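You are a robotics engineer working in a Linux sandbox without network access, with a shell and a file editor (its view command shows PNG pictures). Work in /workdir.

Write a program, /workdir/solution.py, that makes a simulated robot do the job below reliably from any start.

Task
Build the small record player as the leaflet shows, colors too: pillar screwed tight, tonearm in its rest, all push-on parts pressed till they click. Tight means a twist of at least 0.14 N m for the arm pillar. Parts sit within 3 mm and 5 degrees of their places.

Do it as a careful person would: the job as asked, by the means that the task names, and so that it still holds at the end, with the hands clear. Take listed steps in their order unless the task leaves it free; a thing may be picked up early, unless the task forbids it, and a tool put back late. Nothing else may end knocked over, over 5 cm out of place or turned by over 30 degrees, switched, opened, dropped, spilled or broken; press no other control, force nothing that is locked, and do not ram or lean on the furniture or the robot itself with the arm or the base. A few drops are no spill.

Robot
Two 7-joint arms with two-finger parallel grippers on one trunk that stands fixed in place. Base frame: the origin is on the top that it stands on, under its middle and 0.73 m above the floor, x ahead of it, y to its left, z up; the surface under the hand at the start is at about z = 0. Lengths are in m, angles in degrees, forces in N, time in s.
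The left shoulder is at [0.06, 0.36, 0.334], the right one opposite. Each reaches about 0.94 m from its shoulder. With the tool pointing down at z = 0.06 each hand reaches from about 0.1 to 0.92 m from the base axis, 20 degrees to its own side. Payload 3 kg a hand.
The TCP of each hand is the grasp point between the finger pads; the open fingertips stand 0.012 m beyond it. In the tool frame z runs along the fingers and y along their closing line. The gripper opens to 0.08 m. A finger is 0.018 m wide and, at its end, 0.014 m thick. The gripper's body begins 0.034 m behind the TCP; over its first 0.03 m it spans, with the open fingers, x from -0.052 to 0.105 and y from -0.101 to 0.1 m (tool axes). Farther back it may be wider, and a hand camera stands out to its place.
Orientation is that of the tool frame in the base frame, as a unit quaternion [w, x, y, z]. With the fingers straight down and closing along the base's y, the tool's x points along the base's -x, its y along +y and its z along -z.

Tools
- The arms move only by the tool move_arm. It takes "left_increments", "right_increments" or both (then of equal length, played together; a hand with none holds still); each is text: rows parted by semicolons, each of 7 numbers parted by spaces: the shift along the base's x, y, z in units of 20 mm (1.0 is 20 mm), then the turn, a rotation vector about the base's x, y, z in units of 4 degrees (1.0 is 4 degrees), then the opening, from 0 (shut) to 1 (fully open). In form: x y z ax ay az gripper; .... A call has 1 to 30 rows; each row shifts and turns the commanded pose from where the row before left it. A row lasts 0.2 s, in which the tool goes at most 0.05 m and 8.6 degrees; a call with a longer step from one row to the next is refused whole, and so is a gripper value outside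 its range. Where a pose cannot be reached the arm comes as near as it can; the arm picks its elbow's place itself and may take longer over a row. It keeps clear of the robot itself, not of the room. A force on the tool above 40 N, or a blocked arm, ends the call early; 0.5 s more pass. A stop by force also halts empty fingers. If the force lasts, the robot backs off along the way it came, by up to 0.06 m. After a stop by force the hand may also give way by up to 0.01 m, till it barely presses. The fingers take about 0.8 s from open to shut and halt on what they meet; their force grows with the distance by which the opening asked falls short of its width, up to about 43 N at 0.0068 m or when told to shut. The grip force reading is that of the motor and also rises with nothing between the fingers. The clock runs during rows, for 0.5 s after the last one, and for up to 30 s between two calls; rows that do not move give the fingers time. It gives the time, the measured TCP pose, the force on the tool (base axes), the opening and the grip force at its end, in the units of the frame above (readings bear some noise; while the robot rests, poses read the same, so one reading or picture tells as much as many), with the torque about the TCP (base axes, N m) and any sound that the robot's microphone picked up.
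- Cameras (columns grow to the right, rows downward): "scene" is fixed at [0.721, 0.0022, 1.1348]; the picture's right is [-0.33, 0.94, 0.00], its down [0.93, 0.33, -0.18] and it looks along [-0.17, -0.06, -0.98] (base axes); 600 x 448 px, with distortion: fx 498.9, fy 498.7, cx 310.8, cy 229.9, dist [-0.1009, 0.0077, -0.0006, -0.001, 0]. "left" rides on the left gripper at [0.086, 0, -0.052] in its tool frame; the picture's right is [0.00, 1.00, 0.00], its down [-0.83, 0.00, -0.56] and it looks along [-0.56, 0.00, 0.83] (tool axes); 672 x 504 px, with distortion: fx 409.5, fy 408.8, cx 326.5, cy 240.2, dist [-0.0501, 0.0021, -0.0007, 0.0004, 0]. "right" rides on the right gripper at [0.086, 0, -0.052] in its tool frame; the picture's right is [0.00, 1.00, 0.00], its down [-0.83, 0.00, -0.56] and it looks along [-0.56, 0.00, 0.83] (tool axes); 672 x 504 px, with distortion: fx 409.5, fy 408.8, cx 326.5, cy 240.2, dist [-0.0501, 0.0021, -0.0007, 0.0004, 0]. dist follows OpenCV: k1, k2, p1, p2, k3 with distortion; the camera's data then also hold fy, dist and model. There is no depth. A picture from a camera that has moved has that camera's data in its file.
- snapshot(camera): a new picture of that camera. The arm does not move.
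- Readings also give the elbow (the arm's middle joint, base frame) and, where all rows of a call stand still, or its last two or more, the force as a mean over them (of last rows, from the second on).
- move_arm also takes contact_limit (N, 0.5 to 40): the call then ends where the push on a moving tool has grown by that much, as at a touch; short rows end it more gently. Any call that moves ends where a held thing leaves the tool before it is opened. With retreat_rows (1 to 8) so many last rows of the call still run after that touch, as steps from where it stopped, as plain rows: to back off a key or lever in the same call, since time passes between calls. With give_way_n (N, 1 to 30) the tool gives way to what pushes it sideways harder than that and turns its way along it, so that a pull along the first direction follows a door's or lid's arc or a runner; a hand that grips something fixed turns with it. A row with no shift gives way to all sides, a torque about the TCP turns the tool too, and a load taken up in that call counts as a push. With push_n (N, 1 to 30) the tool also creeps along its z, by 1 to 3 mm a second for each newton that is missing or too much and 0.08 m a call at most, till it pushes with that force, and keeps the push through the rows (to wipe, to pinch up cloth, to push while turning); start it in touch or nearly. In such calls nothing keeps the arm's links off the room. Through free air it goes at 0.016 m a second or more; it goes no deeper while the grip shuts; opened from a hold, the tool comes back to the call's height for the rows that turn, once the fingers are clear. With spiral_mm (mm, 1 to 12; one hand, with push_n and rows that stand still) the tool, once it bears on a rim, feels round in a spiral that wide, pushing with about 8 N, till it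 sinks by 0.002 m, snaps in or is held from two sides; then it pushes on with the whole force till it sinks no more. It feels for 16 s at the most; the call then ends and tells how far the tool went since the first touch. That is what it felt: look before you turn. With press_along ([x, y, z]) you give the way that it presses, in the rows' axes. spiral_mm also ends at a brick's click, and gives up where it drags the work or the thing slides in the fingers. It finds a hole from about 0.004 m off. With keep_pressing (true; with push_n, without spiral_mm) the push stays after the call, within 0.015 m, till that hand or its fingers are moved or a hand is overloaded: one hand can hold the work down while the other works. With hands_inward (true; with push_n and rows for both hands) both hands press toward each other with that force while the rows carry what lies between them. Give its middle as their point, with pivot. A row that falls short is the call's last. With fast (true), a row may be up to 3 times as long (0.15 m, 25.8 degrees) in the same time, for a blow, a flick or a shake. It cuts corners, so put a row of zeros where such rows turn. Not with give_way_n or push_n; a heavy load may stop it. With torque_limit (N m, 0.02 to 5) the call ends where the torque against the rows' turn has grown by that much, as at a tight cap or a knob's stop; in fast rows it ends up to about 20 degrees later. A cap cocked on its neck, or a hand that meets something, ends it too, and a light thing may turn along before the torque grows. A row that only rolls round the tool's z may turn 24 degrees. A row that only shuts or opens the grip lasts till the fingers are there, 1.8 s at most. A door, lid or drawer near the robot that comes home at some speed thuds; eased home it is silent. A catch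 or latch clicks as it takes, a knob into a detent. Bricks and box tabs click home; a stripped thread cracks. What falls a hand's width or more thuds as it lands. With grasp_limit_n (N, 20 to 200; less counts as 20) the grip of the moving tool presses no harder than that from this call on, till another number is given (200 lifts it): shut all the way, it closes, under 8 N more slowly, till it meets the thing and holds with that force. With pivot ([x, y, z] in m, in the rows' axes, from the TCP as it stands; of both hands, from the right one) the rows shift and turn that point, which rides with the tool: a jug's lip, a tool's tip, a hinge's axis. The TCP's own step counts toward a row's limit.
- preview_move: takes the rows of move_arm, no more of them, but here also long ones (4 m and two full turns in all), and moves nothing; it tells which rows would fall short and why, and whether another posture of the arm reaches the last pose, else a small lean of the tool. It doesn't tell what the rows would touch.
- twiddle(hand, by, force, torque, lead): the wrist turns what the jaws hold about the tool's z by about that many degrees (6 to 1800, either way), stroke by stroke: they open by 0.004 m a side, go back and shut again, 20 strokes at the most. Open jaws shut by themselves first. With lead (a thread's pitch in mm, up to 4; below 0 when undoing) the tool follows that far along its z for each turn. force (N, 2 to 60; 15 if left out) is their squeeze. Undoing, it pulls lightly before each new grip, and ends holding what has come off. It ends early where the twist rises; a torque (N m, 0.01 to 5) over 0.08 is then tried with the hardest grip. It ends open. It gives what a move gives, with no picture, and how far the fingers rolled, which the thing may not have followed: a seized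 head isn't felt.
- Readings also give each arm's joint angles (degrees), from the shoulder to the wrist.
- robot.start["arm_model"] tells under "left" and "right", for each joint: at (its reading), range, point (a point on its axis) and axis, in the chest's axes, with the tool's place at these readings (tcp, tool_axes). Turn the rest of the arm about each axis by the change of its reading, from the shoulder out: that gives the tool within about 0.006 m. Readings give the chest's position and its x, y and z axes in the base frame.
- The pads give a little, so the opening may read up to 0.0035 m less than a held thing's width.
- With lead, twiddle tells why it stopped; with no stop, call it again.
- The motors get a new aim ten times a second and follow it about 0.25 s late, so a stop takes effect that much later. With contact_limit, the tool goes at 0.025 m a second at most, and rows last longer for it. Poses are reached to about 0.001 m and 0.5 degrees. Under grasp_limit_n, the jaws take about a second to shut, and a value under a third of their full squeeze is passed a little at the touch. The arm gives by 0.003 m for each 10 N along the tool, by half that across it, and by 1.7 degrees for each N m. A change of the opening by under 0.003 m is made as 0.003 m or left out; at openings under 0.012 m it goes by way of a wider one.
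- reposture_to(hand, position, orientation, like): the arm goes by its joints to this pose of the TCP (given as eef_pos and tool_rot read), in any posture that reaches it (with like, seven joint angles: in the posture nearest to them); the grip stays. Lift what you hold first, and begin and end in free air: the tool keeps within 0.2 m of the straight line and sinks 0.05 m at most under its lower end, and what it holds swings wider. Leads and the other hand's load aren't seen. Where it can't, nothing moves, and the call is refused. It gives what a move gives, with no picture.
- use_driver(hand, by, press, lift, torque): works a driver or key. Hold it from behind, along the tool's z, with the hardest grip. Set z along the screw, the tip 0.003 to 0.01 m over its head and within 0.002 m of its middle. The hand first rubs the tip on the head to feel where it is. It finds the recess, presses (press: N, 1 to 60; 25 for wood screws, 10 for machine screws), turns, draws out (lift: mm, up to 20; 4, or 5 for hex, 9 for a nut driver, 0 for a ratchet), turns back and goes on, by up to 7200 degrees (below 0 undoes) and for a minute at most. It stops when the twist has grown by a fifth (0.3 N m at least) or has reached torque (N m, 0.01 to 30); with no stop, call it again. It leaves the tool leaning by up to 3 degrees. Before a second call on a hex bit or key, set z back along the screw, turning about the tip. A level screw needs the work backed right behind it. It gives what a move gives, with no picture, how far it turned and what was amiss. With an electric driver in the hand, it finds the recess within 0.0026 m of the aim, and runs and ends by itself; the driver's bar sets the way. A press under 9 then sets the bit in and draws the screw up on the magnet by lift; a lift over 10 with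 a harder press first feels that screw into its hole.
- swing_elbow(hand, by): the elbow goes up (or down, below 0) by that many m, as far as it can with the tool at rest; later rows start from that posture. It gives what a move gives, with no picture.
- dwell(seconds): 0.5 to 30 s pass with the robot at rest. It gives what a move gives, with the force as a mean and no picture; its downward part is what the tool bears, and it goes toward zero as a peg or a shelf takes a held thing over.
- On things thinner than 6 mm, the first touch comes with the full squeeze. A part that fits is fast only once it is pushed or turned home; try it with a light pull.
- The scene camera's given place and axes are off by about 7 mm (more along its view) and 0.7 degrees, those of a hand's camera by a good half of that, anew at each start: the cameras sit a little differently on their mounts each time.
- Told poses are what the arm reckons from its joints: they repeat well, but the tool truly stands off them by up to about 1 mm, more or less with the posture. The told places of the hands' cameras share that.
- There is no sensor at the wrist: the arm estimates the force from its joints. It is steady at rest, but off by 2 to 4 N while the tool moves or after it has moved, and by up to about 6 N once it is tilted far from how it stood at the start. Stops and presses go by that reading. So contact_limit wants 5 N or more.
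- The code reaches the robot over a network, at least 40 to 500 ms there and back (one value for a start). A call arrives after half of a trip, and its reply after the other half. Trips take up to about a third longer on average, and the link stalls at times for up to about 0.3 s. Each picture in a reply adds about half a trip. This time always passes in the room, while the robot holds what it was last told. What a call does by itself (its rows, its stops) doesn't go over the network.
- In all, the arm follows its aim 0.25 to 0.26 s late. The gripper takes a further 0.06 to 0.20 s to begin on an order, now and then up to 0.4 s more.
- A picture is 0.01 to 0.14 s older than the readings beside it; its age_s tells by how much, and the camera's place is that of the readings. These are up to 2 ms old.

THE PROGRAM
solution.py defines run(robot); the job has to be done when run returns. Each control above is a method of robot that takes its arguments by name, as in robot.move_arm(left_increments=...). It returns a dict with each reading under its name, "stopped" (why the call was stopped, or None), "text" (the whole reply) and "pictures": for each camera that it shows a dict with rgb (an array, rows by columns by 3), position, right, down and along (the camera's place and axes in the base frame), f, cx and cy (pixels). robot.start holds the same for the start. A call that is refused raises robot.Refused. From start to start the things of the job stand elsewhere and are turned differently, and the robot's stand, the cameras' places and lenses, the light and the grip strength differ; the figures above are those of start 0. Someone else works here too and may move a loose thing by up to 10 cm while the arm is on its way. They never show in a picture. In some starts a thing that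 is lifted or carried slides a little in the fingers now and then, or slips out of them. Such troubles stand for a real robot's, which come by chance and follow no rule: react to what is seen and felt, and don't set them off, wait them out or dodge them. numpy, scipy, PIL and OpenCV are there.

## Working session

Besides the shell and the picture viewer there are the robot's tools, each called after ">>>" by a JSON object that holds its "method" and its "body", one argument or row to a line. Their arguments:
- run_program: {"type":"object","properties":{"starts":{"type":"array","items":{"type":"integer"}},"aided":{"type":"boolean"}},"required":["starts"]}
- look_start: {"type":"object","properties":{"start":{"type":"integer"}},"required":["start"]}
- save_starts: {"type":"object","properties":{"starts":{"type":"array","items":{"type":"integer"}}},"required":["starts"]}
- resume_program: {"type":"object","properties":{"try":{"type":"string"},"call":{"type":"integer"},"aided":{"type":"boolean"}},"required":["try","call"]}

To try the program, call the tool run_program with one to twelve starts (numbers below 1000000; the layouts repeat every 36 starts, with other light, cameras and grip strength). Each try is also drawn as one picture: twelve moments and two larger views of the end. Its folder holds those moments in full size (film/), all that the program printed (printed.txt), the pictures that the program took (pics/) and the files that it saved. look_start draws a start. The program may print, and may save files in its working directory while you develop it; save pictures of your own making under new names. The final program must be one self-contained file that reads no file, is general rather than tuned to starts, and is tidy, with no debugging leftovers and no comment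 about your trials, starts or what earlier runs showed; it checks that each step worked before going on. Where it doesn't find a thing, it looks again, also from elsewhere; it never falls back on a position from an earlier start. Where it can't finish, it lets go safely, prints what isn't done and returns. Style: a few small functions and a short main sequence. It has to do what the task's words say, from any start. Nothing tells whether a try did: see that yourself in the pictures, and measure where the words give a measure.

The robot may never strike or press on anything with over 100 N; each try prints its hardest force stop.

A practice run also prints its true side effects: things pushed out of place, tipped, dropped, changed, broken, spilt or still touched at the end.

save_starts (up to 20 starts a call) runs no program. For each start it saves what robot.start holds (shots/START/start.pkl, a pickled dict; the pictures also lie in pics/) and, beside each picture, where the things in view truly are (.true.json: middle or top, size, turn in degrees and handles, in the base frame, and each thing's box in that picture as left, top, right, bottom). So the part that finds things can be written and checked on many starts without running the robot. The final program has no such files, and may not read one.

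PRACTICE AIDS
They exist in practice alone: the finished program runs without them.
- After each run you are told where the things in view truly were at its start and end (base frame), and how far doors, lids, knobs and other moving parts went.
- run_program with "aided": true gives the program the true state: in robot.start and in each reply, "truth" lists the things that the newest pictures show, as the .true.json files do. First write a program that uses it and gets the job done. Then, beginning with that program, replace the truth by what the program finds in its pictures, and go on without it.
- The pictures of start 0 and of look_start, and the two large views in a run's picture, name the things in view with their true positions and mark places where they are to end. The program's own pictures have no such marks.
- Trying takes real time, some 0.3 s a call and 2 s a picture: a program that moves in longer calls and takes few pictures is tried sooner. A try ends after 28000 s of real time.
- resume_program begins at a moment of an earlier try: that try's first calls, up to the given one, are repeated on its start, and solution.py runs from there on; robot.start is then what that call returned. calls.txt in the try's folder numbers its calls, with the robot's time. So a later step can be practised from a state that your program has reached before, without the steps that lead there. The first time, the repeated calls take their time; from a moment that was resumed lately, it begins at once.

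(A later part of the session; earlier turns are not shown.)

```bash
cd /workdir && cat src/c_vision* src/d_terrain*
```

```text
# ---------------------------------------------------------------- pictures

# Each material from shade to glare, as log(red / green), log(blue / green) and log brightness against the board,
# and how much it spreads about that line.
PALETTE = {
    "board": (0.025, [(0.18, -0.27, -2.4), (0.18, -0.22, -1), (0.16, -0.18, 0), (0.13, -0.15, 0.3)]),
    "wood": (0.04, [(0.25, -0.5, -1.5), (0.22, -0.41, 0.1), (0.1, -0.3, 0.4), (0.06, -0.22, 0.48)]),
    "mat": (0.035, [(-0.3, -0.16, -1.6), (-0.31, -0.11, -0.1), (-0.19, -0.08, 0.15)]),
    "teal": (0.04, [(-0.38, -0.12, -1.6), (-0.38, -0.04, 0.2), (-0.2, 0, 0.55), (-0.08, 0, 0.6)]),
    "black": (0.045, [(0.07, -0.12, -2.6), (0.08, -0.05, -1.2), (0.01, 0, -0.9), (0, 0, -0.4)]),
    "white": (0.035, [(0.06, -0.12, -0.7), (0.03, -0.07, 0), (0, 0, 0.7)]),
    "cream": (0.033, [(0.06, -0.18, -0.8), (0.025, -0.13, -0.1), (0, -0.11, 0.5), (0, -0.03, 0.62)]),
    "steel": (0.04, [(0.08, -0.12, -1.6), (0.01, -0.02, -0.7), (0, 0, 0.7)]),
    "yellow": (0.08, [(0.25, -1.25, -1.8), (0.12, -1.1, -0.1), (0.02, -0.75, 0.33), (-0.01, -0.2, 0.52)]),
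    "brass": (0.08, [(0.38, -1.0, -1.8), (0.22, -0.75, -0.3), (0.15, -0.62, 0.2), (0, -0.3, 0.45), (0, 0, 0.6)]),
    "orange": (0.09, [(0.68, -1.0, -2), (0.63, -0.85, -0.1), (0.35, -0.45, 0.25)]),
    "red": (0.11, [(1.15, -0.15, -2.2), (0.9, -0.15, -0.6), (0.6, -0.1, 0), (0.3, -0.03, 0.35)]),
    "blue": (0.08, [(-0.12, 0.28, -2), (-0.36, 0.48, -0.25), (-0.12, 0.27, 0.3)]),
}
NAMES, GROUNDS = list(PALETTE), 4
TONES = np.arange(-0.7, 1.5, 0.02), np.arange(-1.6, 0.7, 0.02), np.arange(-3, 1, 0.2)


def palette_table():
    """For each tone, how well it stands for each material rather than for any other."""
    likeness = []
    for spread, line in PALETTE.values():
        stops = np.vstack([np.linspace(a, b, 8) for a, b in zip(line, line[1:])])
        bells = [np.exp(-0.5 * ((tones - stops[:, k, None]) / width) ** 2) for k, (tones, width) in enumerate(zip(TONES, (spread, spread, 0.2)))]
        likeness.append(np.max([np.einsum("i,j,k", *bell).astype(np.float32) for bell in zip(*bells)], 0) * 0.04 / spread)
    likeness = np.stack(likeness, -1)
    return likeness / (likeness[..., :GROUNDS].sum(-1) + likeness[..., GROUNDS:].max(-1) + 0.003)[..., None]


MATERIALS = palette_table()


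def sample(image, pixels):
    flat = pixels.reshape(-1, 2).astype(np.float32)
    rows = np.vstack([flat, np.zeros((1000 - len(flat) % 1000, 2), np.float32)]).reshape(-1, 1000, 2)
    values = cv2.remap(image, rows, None, cv2.INTER_LINEAR)
    return values.reshape(-1, *image.shape[2:])[:len(flat)].reshape(pixels.shape[:-1] + image.shape[2:])


class View:
    """One picture of a hand's camera, with its edge and colour maps."""

    def __init__(self, picture, lens, opening):
        self.lens, self.opening, self.picture = lens, opening, picture
        self.told = np.eye(4)
        self.told[:3, :3] = Rotation.from_matrix(np.transpose([picture[k] for k in ("right", "down", "along")])).as_matrix()
        self.told[:3, 3] = np.array(picture["position"]) * 1000
        self.tool = self.told @ inv(MOUNT)
        self.size = np.array(picture["rgb"].shape[1::-1])
        rgb = cv2.GaussianBlur(picture["rgb"].astype(np.float32), (0, 0), 0.8)
        self.tones = np.log(rgb + 4) @ np.float32([[1, 0, 1 / 3], [-1, -1, 1 / 3], [0, 1, 1 / 3]])
        root = np.log(rgb + 40)
        mixed = root - 0.6 * root.mean(2, keepdims=True)
        across, down = (cv2.Scharr(mixed, -1, *order) / 32 for order in ((1, 0), (0, 1)))
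        self.edges = np.dstack([(across ** 2 + down ** 2).sum(2), (across ** 2 - down ** 2).sum(2),
                                2 * (across * down).sum(2)])
        self.grain = 3 * float(np.median(self.edges[..., 0])) + 0.006 ** 2

    @property
    def camera(self):
        return self.told @ self.lens.error

    def project(self, points):
        """Pixels of points; those out of the picture get a place far outside it."""
        local = apply(inv(self.camera), points)
        x, y = (np.clip(local[..., k] / np.maximum(local[..., 2], 1), -1.5, 1.5) for k in (0, 1))
        k1, k2, p1, p2, k3 = self.picture["dist"]
        r2 = x * x + y * y
        scale = 1 + r2 * (k1 + r2 * (k2 + r2 * k3))
        return np.stack([self.picture["cx"] + self.picture["f"] * (x * scale + 2 * p1 * x * y + p2 * (r2 + 2 * x * x)),
                         self.picture["cy"] + self.picture["fy"] * (y * scale + 2 * p2 * x * y + p1 * (r2 + 2 * y * y))], -1)

    def drift(self, point, steps):
        """How far in the picture these steps move what is near the point."""
        return (self.project(point + steps) - self.project(point))[:, None]

    def materials(self, tones, which):
        index = [np.clip(np.rint((tones[..., k] - self.lens.cast[k] - axis[0]) / (axis[1] - axis[0])).astype(int), 0, len(axis) - 1)
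                 for k, axis in enumerate(TONES)]
        return MATERIALS[(*index, which)]

    def along(self, edges, normal):
        """How purely (-1 to 1) and how strongly samples of the edge map run square to these normals."""
        nx, ny = normal[..., 0], normal[..., 1]
        aligned = edges[..., 1] * (nx * nx - ny * ny) + edges[..., 2] * 2 * nx * ny
        return aligned / (edges[..., 0] + self.grain), np.sqrt(np.maximum(aligned, 0))

    def tones_at(self, points):
        return sample(self.tones, self.project(points))

    def shows(self, points, things):
        """Which points are in the picture, and not behind a finger or one of the (shape, pose) things."""
        pixels = self.project(points)
        seen = ((pixels > 4) & (pixels < self.size - 5)).all(-1)
        for shape, pose in [*things, *fingers(self.tool, self.opening)]:
            local, eye = apply(inv(pose), points[seen]), apply(inv(pose), self.camera[:3, 3])
            seen[seen] = shape.entry(local, eye - local) > 1
        return seen


class Outline:
    """The edges of a shape that a view shows."""

    def __init__(self, shape, pose, view, things):
        point, along, one, two = shape.edges.transpose(1, 0, 2)
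        sight = unit(apply(inv(pose), view.camera[:3, 3]) - point)
        first, second = (sight * one).sum(1), (sight * two).sum(1)
        drawn = np.where((one * two).sum(1) < 0.8, np.maximum(first, second) > 0, first * second < 0)
        points, along = apply(pose, point[drawn]), along[drawn] @ pose[:3, :3].T
        seen = view.shows(points, [(shape, pose), *things])
        self.view, self.points = view, points[seen]
        self.pixels, ahead = view.project(np.stack([self.points, self.points + along[seen]]))
        self.tangent = ahead - self.pixels
        self.weight = np.minimum(norm(self.tangent, axis=1), 8) * np.where((first * second < 0)[drawn][seen], 1, 0.6)
        self.normal = unit(self.tangent[:, ::-1] * (1, -1))

    def slopes(self, about, axes=np.eye(3)):
        """Pixels moved across each edge for a mm of shift or a degree of turn of the shape about a point."""
        gain = ((self.view.project(self.points[:, None] + np.eye(3) * 0.1) - self.pixels[:, None]) * self.normal[:, None]).sum(2) * 10
        return np.hstack([gain @ axes, np.radians(np.cross(self.points - about, gain)) @ axes])

    def misses(self, window):
        """How far the nearest clear edge of the picture lies from each sample, and how much that counts."""
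        offsets = np.arange(-int(2.5 * window) - 1, int(2.5 * window) + 1.1, 0.5)
        line = self.pixels[:, None] + offsets[:, None] * self.normal[:, None]
        edges = sum(sample(self.view.edges, line + k * self.tangent[:, None]) for k in (-0.33, 0, 0.33)) / 3
        match, strength = self.view.along(edges, self.normal[:, None])
        before, peak, after = strength[:, :-2], strength[:, 1:-1], strength[:, 2:]
        merit = (peak >= before) * (peak > after) * np.maximum(match[:, 1:-1], 0) * peak ** 0.3
        rows, best = np.arange(len(peak)), (merit * np.exp(-0.5 * (offsets[1:-1] / window) ** 2)).argmax(1)
        a, b, c = before[rows, best], peak[rows, best], after[rows, best]
        miss = offsets[best + 1] + np.clip(0.25 * (a - c) / (a - 2 * b + c - 1e-9), -0.3, 0.3)
        clear = (merit[rows, best] > 0) * match[rows, best + 1] ** 2
        return miss, self.weight / 8 * clear / (1 + (miss / window) ** 2) ** 2


class Lens:
    """What is learned about one hand's camera: the error of its mounting and its colour cast."""

    def __init__(self):
        self.error, self.cast = np.eye(4), np.array([0, 0, 4.95])


def refine(shape, pose, views, things, loose, windows=(3, 2, 1.5, 1.2), lenses=(), axes=np.eye(3)):
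    """The pose that lays the shape's edges on those of the pictures; loose is how far it may be off, per axis.

    Each picture's told place may be a little off, and so may the mountings of the given lenses."""
    loose = np.r_[loose, [0.35] * 3 * len(views), [3, 3, 5, 0.5, 0.5, 0.5] * len(lenses)]
    total, first_lens = np.zeros(len(loose)), 6 + 3 * len(views)
    for window in windows:
        system, pull, about = np.diag(loose ** -2), -total / loose ** 2, apply(pose, shape.middle)
        for k, view in enumerate(views):
            own = slice(6 + 3 * k, 9 + 3 * k)
            outline = Outline(shape, shift(*axes @ total[own]) @ pose, view, things)
            (miss, weight), slopes = outline.misses(window), np.zeros((len(outline.points), len(loose)))
            slopes[:, :6] = outline.slopes(about, axes)
            slopes[:, own] = slopes[:, :3]
            if lenses:
                start = first_lens + 6 * lenses.index(view.lens)
                slopes[:, start:start + 6] = -outline.slopes(view.camera[:3, 3], view.camera[:3, :3])
            system, pull = system + 4 * slopes.T @ (slopes * weight[:, None]), pull + 4 * slopes.T @ (weight * miss)
        step = np.linalg.solve(system, pull)
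        pose, total = nudged(pose, np.r_[axes @ step[:3], axes @ step[3:6]], about), total + step
        for lens, change in zip(lenses, step[first_lens:].reshape(-1, 2, 3)):
            lens.error = lens.error @ frame(*change)
    return pose


# ---------------------------------------------------------------- what the hands must keep off

CELL = 2
GRID = np.dstack(np.meshgrid(np.arange(0, 900, CELL), np.arange(-800, 800, CELL), indexing="ij")).astype(float)
MARGINS = np.array([0, 2, 4, 8, 14, 24])


def cells(points):
    index = np.rint((points[..., :2] - GRID[0, 0]) / CELL).astype(int)
    return tuple(np.clip(index[..., k], 0, GRID.shape[k] - 1) for k in (0, 1))


def disc(radius):
    return cv2.getStructuringElement(cv2.MORPH_ELLIPSE, (2 * radius + 1,) * 2)


def relief(things):
    """The height map of (shape, pose) things that stand on the table."""
    heights = np.zeros(GRID.shape[:2], np.float32)
    for shape, pose in things:
        window = tuple(slice(index.min(), index.max() + 1) for index in cells(apply(pose, shape.points)))
        starts = apply(inv(pose), np.insert(GRID[window].reshape(-1, 2), 2, 1000, axis=1))
        tops = 1000 - shape.entry(starts, np.broadcast_to(-pose[2, :3], starts.shape))
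        heights[window] = np.maximum(heights[window], tops.reshape(heights[window].shape))
    return heights


class Terrain:
    """A height map, widened by each of the margins."""

    BODY = HAND.points[thinned(HAND.points, np.where(HAND.points[:, 2:] > -36, 4, 9))]
    TIP = FINGER.points[thinned(FINGER.points, 3)]

    def __init__(self, heights):
        self.levels = np.dstack([cv2.dilate(heights, disc(margin // CELL)) for margin in MARGINS])

    def room(self, points, rise=1.0):
        """The widest margin that is free beside all the points, and rise times as far under them; -2 if none is."""
        free = (points[..., 2:] - self.levels[cells(points)] > 1.3 + rise * MARGINS).all(-2)
        return np.r_[-2, MARGINS][free.sum(-1)]

    def hand_room(self, tool, opening, rise=0.0):
        tips = self.room(apply(tool, np.vstack([(self.TIP + (0, opening / 2, 0)) * (1, side, 1) for side in (1, -1)])), rise)
        return tips if tips < 0 else min(tips, self.room(apply(tool, self.BODY)) - 2)
```

```bash
cd /workdir && cat src/e_arm* src/f_search*
```

```text
# ---------------------------------------------------------------- arms

DOWN = spin(y=180)
BALL = unit(np.array([way for way in itertools.product((-1, 0, 1), (-1, 0, 1), (-1, 0)) if any(way)], float))


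class Trouble(Exception):
    """A step did not work out."""


def aim(place, yaw=0, tilt=0):
    return shift(*place) @ spin(z=yaw) @ DOWN @ spin(y=tilt)


class Arm:
    """One arm: its kinematics, its moves and its camera."""

    def __init__(self, robot, name):
        self.robot, self.name, self.lens = robot, name, Lens()
        self.side = 1 if name == "left" else -1
        model = robot.start["arm_model"][name]
        chest = np.array(robot.start["chest position"]) * 1000
        self.zero, self.limits = np.array(model["at"]), np.array(model["range"])
        self.axes, self.anchors = unit(np.array(model["axis"])), np.array(model["point"]) * 1000 + chest
        self.home = shift(*(np.array(model["tcp"]) * 1000 + chest))
        self.home[:3, :3] = Rotation.from_matrix(np.transpose(model["tool_axes"])).as_matrix()
        self.clicks = 0
        self.read(robot.start)
        self.grip, self.load = self.opening, np.zeros((0, 3))

    def read(self, reply):
        self.reply = reply
        self.tool = shift(*np.array(reply[self.name + "_eef_pos"]) * 1000)
        self.tool[:3, :3] = Rotation.from_quat(reply[self.name + "_tool_rot"], scalar_first=True).as_matrix()
        self.joints = np.array(reply[self.name + "_joint angles"])
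        self.opening = reply[self.name + "_gripper_width"] * 1000
        self.force = np.array(reply[self.name + "_wrist_force"])
        self.clicks += bool(re.search("heard:.*(snap|click)", reply["text"]))
        return reply["stopped"]

    def chain(self, joints):
        """The tool's pose, and the axis and a point of each joint, at these joint angles."""
        link, axes, anchors = np.eye(4), [], []
        for axis, anchor, angle in zip(self.axes, self.anchors, joints - self.zero):
            step = frame(turn=axis * angle)
            step[:3, 3] = anchor - step[:3, :3] @ anchor
            link = link @ step
            axes.append(link[:3, :3] @ axis)
            anchors.append(apply(link, anchor))
        return link @ self.home, np.array(axes), np.array(anchors)

    def posture(self, pose, liked):
        """Joint angles near the liked ones that reach the pose well inside their ranges, or None."""
        joints, keep, middle = liked, np.array([1, 0.1, 4, 0.1, 1, 0.5, 0.01]) * 1e-4, self.limits[6].mean()
        for _ in range(20):
            tool, axes, anchors = self.chain(joints)
            error = np.r_[(pose - tool)[:3, 3] / 6, turn_of(pose @ inv(tool))]
            slopes = np.hstack([np.radians(np.cross(axes, tool[:3, 3] - anchors)) / 6, axes])
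            step = np.linalg.solve(slopes @ slopes.T + np.diag(2 * keep + 1e-4 * norm(error)), slopes @ error + keep * (liked - joints))
            joints = joints + step * 40 / max(40, norm(step))
            if norm(step) < 1.5 and norm(error) < 0.5:
                joints[6] = (joints[6] - middle + 180) % 360 - 180 + middle
                inside = (joints > self.limits[:, 0] + (10, 10, 10, 34, 10, 8, 10)) & (joints < self.limits[:, 1] - (10, 10, 10, 3, 10, 10, 10))
                return joints if inside.all() else None

    def column(self, pose, joints):
        """The (pose, joint angles) that the tool passes as it rises from the pose, for as long as it can."""
        while joints is not None and pose[2, 3] < 480:
            yield pose, joints
            pose, last = shift(z=20) @ pose, joints
            joints = self.posture(pose, last)
            joints = None if joints is None or np.abs(joints - last).max() > 25 else joints

    def reaching(self, pose, terrain, rise=0):
        """Joint angles, with the elbow up, in which the tool is at the pose and can rise from it; or None."""
        heading = np.degrees(np.arctan2(*(pose[:2, 3] - self.anchors[0, :2])[::-1])) * self.axes[0, 2]
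        for wrist in (0, 110, -110):
            joints = self.posture(pose, np.array([heading, 20, 0, 110, wrist, 45, self.limits[6].mean() - wrist]))
            if any(over[2, 3] >= pose[2, 3] + rise for over, _ in self.column(pose, joints)) and self.link_room(joints, terrain) >= 8:
                return joints

    def link_room(self, joints, terrain):
        tool, axes, (_, shoulder, _, elbow, _, wrist, _) = self.chain(joints)
        limbs = np.vstack([np.linspace(shoulder, elbow, 6)[2:], np.linspace(elbow, wrist, 8)[:-1]])
        knuckles = np.vstack([np.linspace(wrist - 75 * axes[5], wrist + 75 * axes[5], 4), apply(tool, (0, 0, -207))])
        return terrain.room(np.vstack([*(limbs[:, None] + 70 * BALL), *(knuckles[:, None] + 52 * BALL)]))

    def rows(self, poses, wait, pace):
        """The rows of move_arm that lead through these poses and then stand still for a while."""
        rows, last = [], self.tool
        for pose in poses:
            step = np.r_[(pose - last)[:3, 3] / 20, turn_of(pose @ inv(last)) / 4]
            count = int(max(1, np.ceil(norm(step[:3]) * 20 / pace), np.ceil(norm(step[3:]) / 2)))
            rows, last = rows + [step / count] * count, pose
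        return [" ".join("%.4f" % v for v in (*row, np.clip(self.grip / 80, 0, 1))) for row in rows + [np.zeros(6)] * wait]

    def move(self, *poses, grip=None, wait=0, pace=40, **options):
        """Goes through the poses, at most so many mm a row; returns why it was stopped, if it was."""
        self.grip = self.grip if grip is None else grip
        rows = self.rows(poses, wait, pace)
        for start in range(0, len(rows), 30):
            if self.read(self.robot.move_arm(**{self.name + "_increments": ";".join(rows[start:start + 30])}, **options)):
                return self.reply["stopped"]

    def off(self, pose):
        return norm((self.tool - pose)[:3, 3]) + norm(turn_of(self.tool @ inv(pose)))

    def swing(self, pose, joints):
        try:
            return self.read(self.robot.reposture_to(hand=self.name, position=list(pose[:3, 3] / 1000), like=list(joints), orientation=list(
                Rotation.from_matrix(pose[:3, :3]).as_quat(scalar_first=True))))
        except self.robot.Refused:
            return self.move(*(self.chain(between)[0] for between in np.linspace(self.joints, joints, 24)[1:-1]), pose)

    def swing_is_free(self, start, end, terrain):
        for joints in np.linspace(start, end, int(np.abs(end - start)[:6].max() / 2 + abs(end - start)[6] / 10) + 2):
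            tool = self.chain(joints)[0]
            if min(terrain.hand_room(tool, self.opening if len(self.load) else self.grip, 1), terrain.room(apply(tool, self.load)),
                   self.link_room(joints, terrain)) < 12:
                return False
        return True

    def travel(self, goal, terrain, above=0):
        """Rises as far as needed, swings over by the joints and comes down to so far above the goal."""
        starts = list(self.column(self.tool, self.joints))
        ends = [end for end in self.column(goal, self.reaching(goal, terrain, above)) if end[0][2, 3] >= goal[2, 3] + above]
        for height in range(0, 480, 20) if ends else ():
            (lift, start), (over, end) = (min(column, key=lambda pair: abs(pair[0][2, 3] - height)) for column in (starts, ends))
            if height > min(starts[0][0][2, 3], ends[0][0][2, 3]) - 20 and self.swing_is_free(start, end, terrain):
                break
        else:
            raise Trouble("there is no free way for the %s arm" % self.name)
        if lift is not starts[0][0] or abs(self.grip - self.opening) > 4 and not len(self.load):
            self.check(self.move(lift, pace=20), lift)
        self.check(self.swing(over, end), over)
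        if self.off(shift(z=above) @ goal) > 3:
            self.check(self.move(shift(z=above) @ goal, pace=20, wait=1), shift(z=above) @ goal)

    def check(self, stopped, pose):
        if stopped or self.off(pose) > 12:
            raise Trouble("the %s arm did not get where it was sent: %s" % (self.name, stopped))

    def look(self):
        return View(self.robot.snapshot(camera=self.name)["pictures"][self.name], self.lens, self.opening)

    def tour(self, place, terrain, tilts=(0, 0, 0, 0)):
        """Pictures from four sides, with the tool as near to the place as it can be."""
        views, outward = [], unit((place - self.anchors[0]) * (1, 1, 0))
        turns = (90, 0, -90, -180) if self.joints[6] * self.side < self.limits[6].mean() * self.side else (-180, -90, 0, 90)
        self.grip = 80
        for turn, tilt in zip(turns, tilts):
            yaw = np.degrees(np.arctan2(outward[1], outward[0])) + self.side * turn
            for back, up in sorted(itertools.product(range(0, 121, 30), range(0, 161, 20)), key=sum):
                pose = aim(place - back * outward + (up + 2 * tilt) * UP, yaw, tilt)
                if terrain.hand_room(pose, 80, 1) >= 12 and self.reaching(pose, terrain) is not None:
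                    self.travel(pose, terrain)
                    views.append(self.look())
                    break
        return views


# ---------------------------------------------------------------- finding things

def materials_at(views, points, things=()):
    """How much of each material the views show at these points, and whether they show them; near views count most."""
    total, weight = np.zeros((len(points), len(NAMES))), np.zeros(len(points))
    for view in views:
        seen = view.shows(points, things)
        share = (300 / norm(points[seen] - view.camera[:3, 3], axis=1)) ** 3
        total[seen] += view.materials(view.tones_at(points[seen]), slice(None)) * share[:, None]
        weight[seen] += share
    return total / (weight[:, None] + 1e-3), weight > 0


def overhead(views, heights, things=()):
    """A map of each material, as the views show it at these heights."""
    points = np.dstack([GRID, np.broadcast_to(heights, GRID.shape[:2])]).reshape(-1, 3)
    return dict(zip(NAMES, materials_at(views, points, things)[0].T.astype(np.float32).reshape(-1, *GRID.shape[:2])))


def clutter_heights(views, suspect, things):
    """How high things that are not known may stand in the suspect cells: as far up as no view shows the table."""
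    heights = np.zeros(GRID.shape[:2], np.float32)
    for level in range(6, 110, 12):
        shares, _ = materials_at(views, np.insert(GRID[suspect], 2, level, axis=1), things)
        suspect[suspect] = shares[:, :3].sum(1) < 0.12
        suspect = cv2.morphologyEx(suspect.astype(np.uint8), cv2.MORPH_OPEN, disc(4 if level < 10 else 2)) > 0
        heights[suspect] = level + 12
    return heights


def rectangle(seen, inner, outer, yaws):
    """The pose of the inner rectangle (two corners) that stands out most from the outer one in a map."""
    found, steps = [], np.arange(-450, 451, CELL)
    for yaw in yaws:
        local = np.dstack(np.meshgrid(steps, steps, indexing="ij")) @ spin(z=yaw)[:2, :2]
        within, around = (((local > low) & (local < high)).all(-1) for low, high in (inner, outer))
        contrast = cv2.filter2D(seen, -1, within / within.sum() - (around & ~within) / (around & ~within).sum(),
                                borderType=cv2.BORDER_CONSTANT)
        found.append((contrast.max(), shift(*GRID.reshape(-1, 2)[contrast.argmax()]) @ spin(z=yaw)))
    return max(found, key=first)


def best_views(views, place, things, count=4):
    """The nearest views that show the place."""
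    around = place + 6 * BALL * (1, 1, -1)
    merit = [view.shows(around, things).mean() ** 2 / norm(view.camera[:3, 3] - place) for view in views]
    return [views[k] for k in np.argsort(merit)[::-1][:count] if merit[k] > 0.2 * max(merit)]


def colour_fit(shape, pose, views, things, steps=np.zeros((1, 3)), count=300):
    """For each shift of the pose, how much of the skin that faces the cameras has its own colour in the pictures."""
    coloured = np.flatnonzero(shape.colours != "")[:count]
    points, normals = apply(pose, shape.skin[coloured, 0]), shape.skin[coloured, 1] @ pose[:3, :3].T
    own, total, weight = np.array([NAMES.index(name) for name in shape.colours[coloured]]), 0, 1e-6
    for view in views:
        share = (unit(view.camera[:3, 3] - points) * normals).sum(1)
        seen = share > 0.1
        seen[seen] = view.shows(points[seen], [(shape, pose), *things])
        tones = sample(view.tones, view.project(points[seen]) + view.drift(points.mean(0), steps))
        total, weight = total + view.materials(tones, own[seen]) @ share[seen], weight + share[seen].sum()
    return total / weight


def edge_fit(shape, pose, views, things, steps=np.zeros((1, 3)), play=0.4):
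    """For each shift of the pose, how much of the shape's outline the pictures bear out within so many mm."""
    found, whole, middle = 0, 20, apply(pose, shape.middle)
    for view in views:
        outline = Outline(shape, pose, view, things)
        pixels, aside = outline.pixels + view.drift(middle, steps), outline.normal * play * 410 / norm(view.camera[:3, 3] - middle)
        match = np.max([view.along(sample(view.edges, pixels + k * aside), outline.normal)[0] for k in (-1, 0, 1)], 0)
        found, whole = found + (match * np.abs(match)) @ outline.weight, whole + outline.weight.sum()
    return found / whole


def bore_fit(part, pose, views, things):
    """From -1 to 1: whether the ends that the pictures show are open or closed as the part's are."""
    ring = np.array([(np.cos(angle), np.sin(angle), 0) for angle in np.radians(range(0, 360, 45))])
    total, weight, radius = 0, 0.3, max(part.bores)
    for bore, height, outward in zip(part.bores, (0, part.top), (-1, 1)):
        points = apply(pose, np.vstack([ring * (radius + 2.3), ring * radius * 0.3, ring * radius * 0.7]) + UP * height)
        for view in views if radius else ():
            share = max(0, outward * pose[:3, 2] @ unit(view.camera[:3, 3] - points[0]) - 0.25) * view.shows(points, things).all()
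            outer, inner = np.split(view.tones_at(points)[:, 2], [len(ring)])
            darkness = np.clip((np.median(outer) - np.sort(inner)[:4].mean() - 0.25) / 0.15, -1, 1)
            total, weight = total + share * darkness * (1 if bore else -1), weight + share
    return total / weight


def footing(heights):
    """The lowest and the highest that the floor of this height map may be in each cell."""
    return np.dstack([cv2.erode(heights, disc(2)), cv2.dilate(heights, disc(1))])


def wobble(shape, pose, floor):
    """By how many mm the pose falls short of resting on the floor: sunk into it, afloat or about to tip."""
    points = apply(pose, shape.corners)
    least, most = points[:, 2] - floor[cells(points)].T
    slopes = np.array(list(itertools.product(np.linspace(-0.5, 0.5, 11), repeat=2)))
    return max(-least.min(), (most - slopes @ (points - apply(pose, shape.balls[0][0]))[:, :2].T).min(1).max())


def merit(part, pose, views, things):
    fits = edge_fit(part.shape, pose, views, things) + 0.6 * colour_fit(part.shape, pose, views, things)
    return fits[0] + 0.12 * bore_fit(part, pose, views, things) + 0.04 * pose[2, 2]


def stances(part, level):
    """The turns in which a part may be found on a level floor, or else leaning on something."""
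    lean, step = min(25, 500 / part.shape.reach), int(np.clip(330 / part.shape.reach, 4, 24))
    tilts = part.lies if level else {180 - abs(180 - abs(tilt + way * lean)) for tilt in part.lies for way in (-1, 1)}
    return [spin(z=yaw) @ spin(y=tilt) for tilt in tilts
            for yaw in range(0, 360, step if not part.round else 360 if tilt % 180 == 0 else 45 if tilt % 150 < 30 else step)]


def variations(part, pose):
    """Turns near that of the pose, also end for end and rolled."""
    lean = min(12, 200 / part.shape.reach)
    return [frame(turn=turn_of(pose)) @ spin(x * lean, y * lean) @ spin(x=flip) @ spin(z=roll) for x in (-1, 0, 1) for y in (-1, 0, 1)
            for flip in (0, 180)[:len(part.lies)] for roll in range(0, 180, 45 if part.name == "arm rest" else 180)]


def guess(part, turn, place, views, floor):
    """The best (fit, pose) of the part, turned like that, at rest near the place."""
    shape, span = part.shape, 16 if part.top > 50 else 10
    steps = np.array([(x, y, 0) for x, y in itertools.product(np.arange(-span, span + 1, 2.0), repeat=2) if np.hypot(x, y) <= span])
    pose = shift(*place) @ turn @ shift(*-shape.balls[0][0])
    points = apply(pose, shape.corners) + steps[:, None]
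    steps[:, 2] = (floor[cells(points)][..., 0] - points[..., 2]).max(1)
    pose, steps = shift(z=np.median(steps[:, 2])) @ pose, steps - UP * np.median(steps[:, 2])
    fits = edge_fit(shape, pose, views, (), steps, 0.7) + 0.6 * colour_fit(shape, pose, views, (), steps, 80)
    pose = shift(*steps[fits.argmax()]) @ pose
    return fits.max() + 0.12 * bore_fit(part, pose, views, ()), pose


def levelled(part, pose):
    """The nearest pose in which the part can lie on a level floor."""
    lean = min((tilt - tilt_of(pose) for tilt in part.lies), key=abs)
    return nudged(pose, np.r_[0, 0, 0, lean * unit(np.cross(UP, pose[:3, 2] + (1e-6, 0, 0)))], apply(pose, part.shape.balls[0][0]))


def polished(part, pose, views, things, floor):
    """The best (merit, pose) near this pose: lying level or, where the floor is uneven, also leaning."""
    def fitted(start, rise, tilt):
        found = refine(part.shape, start, views, things, (2, 2, rise, tilt, tilt, 8), (3, 2, 1.5, 1.2))
        return merit(part, found, views, things) - 0.07 * np.clip(wobble(part.shape, found, floor) - 1, 0, 4) - 0.005 * tilt, found

    uneven = np.ptp(floor[cells(apply(pose, part.shape.corners))]) > 2
    return max([fitted(levelled(part, pose), 0.7, 2 if part.name == "arm rest" else 0.02)]
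               + ([fitted(pose, 1.5, 8)] if uneven else []), key=first)


def examine(part, place, views, things, floor):
    """The best (merit, pose) of the part with its first solid near the place."""
    def best_of(turns, near):
        guesses = sorted((guess(part, turn, near, views[:3], floor) for turn in turns), key=first, reverse=True)
        return max([best] + [polished(part, pose, views, things, floor) for fit, pose in guesses[:3] if fit > 0.3], key=first)

    views, best = best_views(views, place, things), (0, None)
    if views:
        best = best_of(stances(part, True), place)
        if np.ptp(floor[cells(place + (part.shape.reach + 8) * BALL)]) > 2:
            best = best_of(stances(part, False), place)
    return best_of(variations(part, best[1]), apply(best[1], part.shape.balls[0][0])) if best[0] > 0.35 else best


def first(pair):
    return pair[0]


def peaks(part, seen, allowed, count):
    """The cells of an overhead map where a patch like the part's first solid stands out from the ground."""
    shape, radius = part.shape, int(np.sqrt(np.prod(np.sort(np.ptp(part.shape.solids[0][1], axis=0))[1:]) / 4) / CELL)
    centre, reach = shape.balls[0]
    colours = np.where(shape.colours == "", "steel", shape.colours)[norm(shape.skin[:, 0] - centre, axis=1) < reach + 1]
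    inner, ring = disc(radius) / disc(radius).sum(), disc(int(reach / CELL) + 8) - np.pad(disc(int(reach / CELL) + 3), 5)
    own = sum(np.sqrt(np.abs(cv2.filter2D(seen[name], -1, inner)) * (colours == name).mean()) for name in set(colours))
    contrast = own ** 2 * cv2.filter2D(sum(seen[name] for name in NAMES[:GROUNDS]), -1, ring / ring.sum()) ** 2 * allowed
    tops = np.argwhere((contrast == cv2.dilate(contrast, disc(radius + 2))) & (contrast > max(0.05, 0.25 * contrast.max())))
    return sorted(map(tuple, tops), key=lambda cell: -contrast[cell])[:count]


def cover(shape, pose):
    """A map of the cells under the shape."""
    corners = np.transpose(cells(apply(pose, shape.corners)))[:, ::-1].astype(np.int32)
    return cv2.fillConvexPoly(np.zeros(GRID.shape[:2], np.uint8), cv2.convexHull(corners), 1) > 0


def identify(parts, views, things, floor, seen, allowed, least=0.6):
    """Gives poses to the parts that the views show in the allowed cells, to the clearest first."""
    tried = {}
    for count, enough in ((2, 1.2), (4, 0.95), (10, least)):
        for part in (part for part in parts if part.pose is None):
            for cell in peaks(part, seen, allowed, count):
                if (part, cell) not in tried:
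                    tried[part, cell] = examine(part, np.r_[GRID[cell], floor[cell][0] + 10], views, things, floor)
        for (part, _), (fit, pose) in sorted(tried.items(), key=lambda item: -item[1][0]):
            if fit > enough and part.pose is None and allowed[cells(apply(pose, part.shape.balls[0][0]))]:
                part.pose, part.fit, allowed = pose, fit, allowed & ~cover(part.shape, pose)
```

```bash
cd /workdir && cat src/g_bench* src/h_plan*
```

```text
# ---------------------------------------------------------------- the work place

class Bench:
    """The two arms and what is known of the table."""

    def __init__(self, robot):
        self.arms = [Arm(robot, name) for name in ("left", "right")]
        self.poses, self.clutter = {}, np.full(GRID.shape[:2], 110, np.float32)

    def things(self, but=None):
        return [*self.poses.items(), *((part.shape, part.pose) for part in KIT if part.pose is not None and part is not but)]

    def terrain(self, but=None):
        return Terrain(np.maximum(relief(self.things(but)), self.clutter))

    def park(self, arm):
        pose = aim((330, 620 * arm.side, 350))
        if norm(arm.tool - pose) > 20:
            arm.travel(pose, self.terrain())

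    def use(self, arm):
        """Gets the other arm out of this one's way."""
        self.park(self.arms[1 - self.arms.index(arm)])
        return arm

    def place(self, shape, pose):
        self.poses[shape] = pose
        for part in KIT:
            part.pose = self.poses[PLINTH] @ part.seat if part.built else part.pose

    def refit(self, shape, views, held, but=None):
        """Updates the pose of the plinth or the jig from close pictures."""
        others = [thing for thing in self.things(but) if thing[0] is not shape] + held
        pose = refine(shape, self.poses[shape], views, others, (2, 2, 0.01, 0.01, 0.01, 1), (10, 6, 3, 2, 1.5, 1.2))
        if edge_fit(shape, pose, views, others)[0] < 0.25:
            raise Trouble("the plinth or the jig is not where it was")
        self.place(shape, pose)

    def overview(self):
        """Finds the plinth, the board under it and the leaflet in pictures from high up."""
        for x, y in ((430, 260), (500, 200), (380, 330)):
            views = []
            for arm in self.arms:
                arm.grip = 80
                arm.travel(aim((x, y * arm.side, 420), 0, 30), self.terrain())
                views.append(arm.look())
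            seen = overhead(views, 45)
            clear, plinth = rectangle(seen["teal"] + seen["mat"], ((-100, -170), (100, 170)), ((-135, -205), (135, 205)), range(-30, 31, 3))
            if clear > 0.25:
                break
        else:
            raise Trouble("the plinth is not to be seen")
        self.place(PLINTH, shift(z=45.1) @ plinth)
        if BOARD not in self.poses:
            self.balance(views, self.poses[PLINTH])
            _, self.poses[LEAFLET] = rectangle(overhead(views, 0)["white"], ((-40, -210), (0, 210)), ((-40, -240), (25, 240)), range(-24, 25, 2))
        return views

    def balance(self, views, plinth):
        """Learns each camera's colour cast from the board."""
        points = apply(plinth, BOARD.skin[BOARD.skin[:, 1, 2] > 0.9, 0])
        for arm in self.arms:
            tones = np.vstack([view.tones_at(points[view.shows(points, [(PLINTH, plinth)])]) for view in views if view.lens is arm.lens])
            arm.lens.cast = np.r_[np.median(tones[:, :2], 0) - (0.16, -0.18), np.percentile(tones[:, 2], 70)]

    def survey(self, offset=0):
        """Looks the whole table over, and finds the loose parts and what else stands about."""
        views = self.overview()
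        for arm in self.arms[::-1]:
            centre, terrain = self.poses.get(BOARD, self.poses[PLINTH])[:3, 3] * (1, 1, 0) + (offset, 0, 220), self.terrain()
            views += self.use(arm).tour(centre, terrain, (0, 22, 0, 22)) + arm.tour(centre + (0, 330 * arm.side, 10), terrain)
        built = [(part.shape, part.pose) for part in KIT if part.built]
        lenses = () if BOARD in self.poses else [arm.lens for arm in self.arms]
        for windows in ((12, 8, 5, 3, 2), (3, 2, 1.5, 1), (1.5, 1)):
            self.place(PLINTH, refine(PLINTH, self.poses[PLINTH], views, built, (10, 10, 0.3, 0.01, 0.01, 2), windows, lenses))
        if lenses:
            self.poses[BOARD], self.poses[JIG] = self.poses[PLINTH], self.poses[PLINTH] @ shift(-119, 320, -22)
            self.balance(views, self.poses[PLINTH])
        for part in KIT:
            if part.pose is not None and not part.built and merit(part, part.pose, best_views(views, part.centre, ()), self.things(part)) < 0.75:
                part.pose = None
        self.search(KIT, views)
        unknown = (cv2.dilate(relief(self.things()), disc(3)) == 0) & ~self.beyond()
        self.clutter = cv2.dilate(clutter_heights(views, unknown, list(self.poses.items())), disc(4))

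    def beyond(self):
        """The cells past the front edge of the board, which is also that of the table."""
        return GRID[..., 0] > self.poses[BOARD][0, 3] + 203

    def floor(self, but=None):
        heights = relief([thing for thing in self.things(but) if thing[0] is not LEAFLET])
        return footing(heights - 13 * (norm(GRID - self.poses[JIG][:2, 3], axis=-1) < 4))

    def search(self, parts, views, enough=0.6):
        """Looks for these parts all over the pictures."""
        things, floor = self.things(), self.floor()
        seen = overhead(views, floor[..., 1] + 14, things)
        taken = relief([(part.shape, part.pose) for part in KIT if part.pose is not None]) > 0
        seen["board"] = np.maximum(seen["board"], (self.beyond() | taken) * (1 - seen["wood"]))
        near = (np.abs(GRID - self.poses[BOARD][:2, 3] + (35, 0)) < (275, 640)).all(-1)
        identify(parts, views, things, floor, seen, near & (cv2.dilate(relief([(LEAFLET, self.poses[LEAFLET])]), disc(4)) == 0), enough)


# ---------------------------------------------------------------- choosing a grasp

Grasp = collections.namedtuple("Grasp", "tool width worth")
TIPS = [(7, 0, 12), (-7, 0, 12), (9.4, 0, 9.5), (-9.4, 0, 9.5)]
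Plan = collections.namedtuple("Plan", "arm grasp opening goal host")


def hold_length(tool, low, high):
    """How much of the part's axis, between two heights, lies between the pads of a tool given in the part's frame."""
    x, _, z = apply(inv(tool), np.arange(low + 0.25, high, 0.5)[:, None] * UP).T
    return 0.5 * ((np.abs(x) < 8.5) & (z > -6) & (z < 11)).sum()


def fits_hand(part, tool, width):
    """Whether the part keeps off the palm, and only its waist meets the pads."""
    x, y, z = apply(inv(tool), part.shape.corners).T
    return z.min() > -31 and not ((np.abs(x) < 11.5) & (z < 13) & (np.abs(y) > width / 2 + 0.6)).any()


def top_grasps(part):
    """Grasps along the part's axis, as it is built in with."""
    width, low, high = part.waists[0]
    tools = [shift(aside, 0, tip + 12) @ DOWN for tip in np.arange(low + 1.9, high - 5, 1.5)
             for aside in ((0,) if part.top > 50 or part.name == "tonearm" else (0, -3.5, 3.5))]
    return [Grasp(spin(z=yaw) @ tool, width, hold_length(tool, low, high) / 2 - abs(tool[0, 3]) * 1.5) for tool in tools if fits_hand(part, tool, width)
            for yaw in range(0, 360, 15 if part.round else 180)]


def ease(terrain, tool, width):
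    """What the room round the open hand and its lean are worth."""
    room = terrain.hand_room(tool, width + 7) if tool[2, 2] < -0.15 else -2
    return 2 * np.log2(1 + room) - max(0, 125 - tilt_of(tool)) / 6 if room >= 0 else -np.inf


def side_grasps(part, terrain, step, laying):
    """For each way the fingers can come at the part's waist, the best grasp with which it can be stood up, or laid down."""
    (width, low, high), rise, grasps = part.waists[-1], part.pose[2, :3], []
    level = np.degrees(np.arctan2(rise[1], rise[0]))
    yaws = [yaw for yaw in range(0, 360, step) if abs(rise[2]) > 0.7 or abs(np.sin(np.radians(yaw))) < 0.45]
    for tilt in (tilt for tilt in range(-162, 163, 6) if (abs(tilt) > 15 if laying else abs(tilt) < 80)):
        tools = [shift(aside, 0, height) @ DOWN @ spin(y=tilt) @ shift(z=-3)
                 for aside, height in itertools.product(np.arange(-8, 9, 2), np.arange(low - 5, high + 7, 2))]
        held = [(min(hold_length(tool, low, high), 14) / 2, tool) for tool in tools if fits_hand(part, tool, width) and (
            (apply(tool, TIPS)[:, 0] * np.sign(tool[0, 2])).max() < width / 2 - 1.6 if laying else apply(tool, TIPS)[:, 2].min() > low + 1.6)]
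        held = [(worth + 0.05 * (tool[2, 3] - abs(tool[0, 3])), tool) for worth, tool in held if worth >= 2.5]
        for yaw in yaws if held else ():
            turned = [Grasp(spin(z=level + yaw) @ tool, width, worth) for worth, tool in held[::1 + len(held) // 40]]
            grasps.append(max(turned, key=lambda grasp: grasp.worth + ease(terrain, part.pose @ grasp.tool, width)))
    return grasps


def end_grasps(part):
    """Grasps of a lying part from above, by its two ends."""
    up = np.degrees(np.arctan2(part.pose[2, 1], part.pose[2, 0]))
    tools = [spin(z=up) @ shift(depth, aside, part.top / 2) @ spin(x=side) @ spin(y=-90) for depth in (5, 8) for aside in (-5, 0, 5) for side in (90, -90)]
    return [Grasp(tool, part.top, 3 - norm(tool[:2, 3]) / 3) for tool in tools if 60 < tilt_of(part.pose) < 120 and part.top < 30]


def free_spots(bench, part):
    """Level places, clear of pins, holes and other things, where the part can be set down."""
    plinth, board = bench.poses[PLINTH], bench.poses[BOARD]
    edge = part.waists[-1][0] / 2 + 12
    rim = [(x * (100 - edge), y, 0) for x in (-1, 1) for y in range(-135, 136, 45)] + [(x, y * (170 - edge), 0) for x in (-45, 0, 45) for y in (-1, 1)]
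    spots = [*apply(plinth, [spot for spot in rim if norm(spot - WELL[:3, 3]) > 25 + edge]),
             *apply(board, [(x, y, -36) for x in (-70, 10, 90) for y in (-340, -250, 250, 340)])]
    heights = relief(bench.things(part))
    around = [BALL * radius for radius in np.arange(0, part.shape.reach + 8, 2)]
    return [spot for spot in spots if heights[cells(spot + np.vstack(around))].max() < spot[2] + 2]


def stands(bench, part):
    """Goals (pose, host, cost) where the part stands upright."""
    if part.name == "arm rest":
        return [(bench.poses[JIG] @ shift(z=-12) @ spin(z=yaw), JIG, 0) for yaw in range(0, 360, 10)]
    return [(shift(*spot) @ spin(z=yaw), None, 0) for spot in free_spots(bench, part) for yaw in range(0, 360, 30)]


def beds(bench, part, grasp, spots, terrain):
    """Goals where the part lies on its side, best with room for a hand to lean far over its top."""
    across = abs(grasp.tool[2, 1]) < 0.5
    roll = -np.degrees(np.arctan2(*grasp.tool[1::-1, 1 if across else 0]))
    turns = [spin(y=90) @ spin(z=roll + side) @ shift(*-part.shape.balls[0][0]) for side in (90, -90)]
    for turn, spot, yaw in itertools.product([turn for turn in turns if (turn @ grasp.tool)[2, 2] < -0.2], spots, range(0, 360, 45)):
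        goal = shift(*spot - UP * apply(turn, part.shape.corners)[:, 2].min()) @ spin(z=yaw) @ turn
        yield goal, None, 15 * (terrain.room(apply(aim(spot + UP * 8, yaw, 64), terrain.BODY)) < 8) + RANDOM.uniform(0, 2)


def best_plan(bench, part, grasps, goals_of, terrain, whim):
    """The best plan that an arm can carry out, with so much of chance in the choice; or None."""
    known, ranked = {}, []

    def once(tool, what, find):
        key = (tool[:3] * (50, 50, 50, 2)).round().astype(int).tobytes(), what
        known[key] = known[key] if key in known else find()
        return known[key]

    def reached(arm, tool):
        return once(tool, arm, lambda: arm.reaching(tool, terrain, 60) is not None)

    for grasp in grasps:
        start = part.pose @ grasp.tool
        taking = grasp.worth + ease(terrain, start, grasp.width) + RANDOM.normal(0, whim)
        arms = [arm for arm in bench.arms if taking > -np.inf and reached(arm, start)]
        for goal, host, cost in goals_of(grasp) if arms else ():
            end = goal @ grasp.tool
            value = taking + once(end, grasp.width, lambda: ease(terrain, end, grasp.width) + RANDOM.normal(0, whim)) - cost
            value -= norm(end[:2, 3] - start[:2, 3]) / 150 + norm(end[:3, :3] - start[:3, :3]) / 3
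            ranked += [(value - (norm(start[:3, 3] - arm.anchors[0]) + norm(end[:3, 3] - arm.anchors[0])) / 150, arm, grasp, goal, host)
                       for arm in arms if value > -np.inf]
    for _, arm, grasp, goal, host in sorted(ranked, key=first, reverse=True)[:600]:
        if reached(arm, goal @ grasp.tool):
            opening = grasp.width + 7 + min(terrain.hand_room(part.pose @ grasp.tool, grasp.width + 7), 8)
            return Plan(arm, grasp, min(opening, 80), goal, host)


def plan_for(bench, part, whim=0):
    """How to build the part in or, where that takes a new grip, to stand it up or lay it better."""
    terrain, seat = bench.terrain(part), bench.poses[PLINTH] @ part.seat
    seats = [(shift(z=drop) @ seat @ spin(z=yaw), PLINTH, 3 * drop ** 0.5) for drop in ((0,) if part.pressed else (0, 3, 6, 9))
             for yaw in range(0, 360, 15 if part.round else 180 if part.name == "arm rest" else 360)]
    upright, spots = stands(bench, part), free_spots(bench, part)
    plan = best_plan(bench, part, top_grasps(part), lambda grasp: seats, terrain, whim)
    for step in (20, 5):
        plan = plan or best_plan(bench, part, side_grasps(part, terrain, step, False), lambda grasp: upright, terrain, whim)
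        if plan is None and tilt_of(part.pose) > 45:
            grasps = side_grasps(part, terrain, step, True) + end_grasps(part)
            plan = best_plan(bench, part, grasps, lambda grasp: beds(bench, part, grasp, spots, terrain), terrain, whim)
    return plan
```

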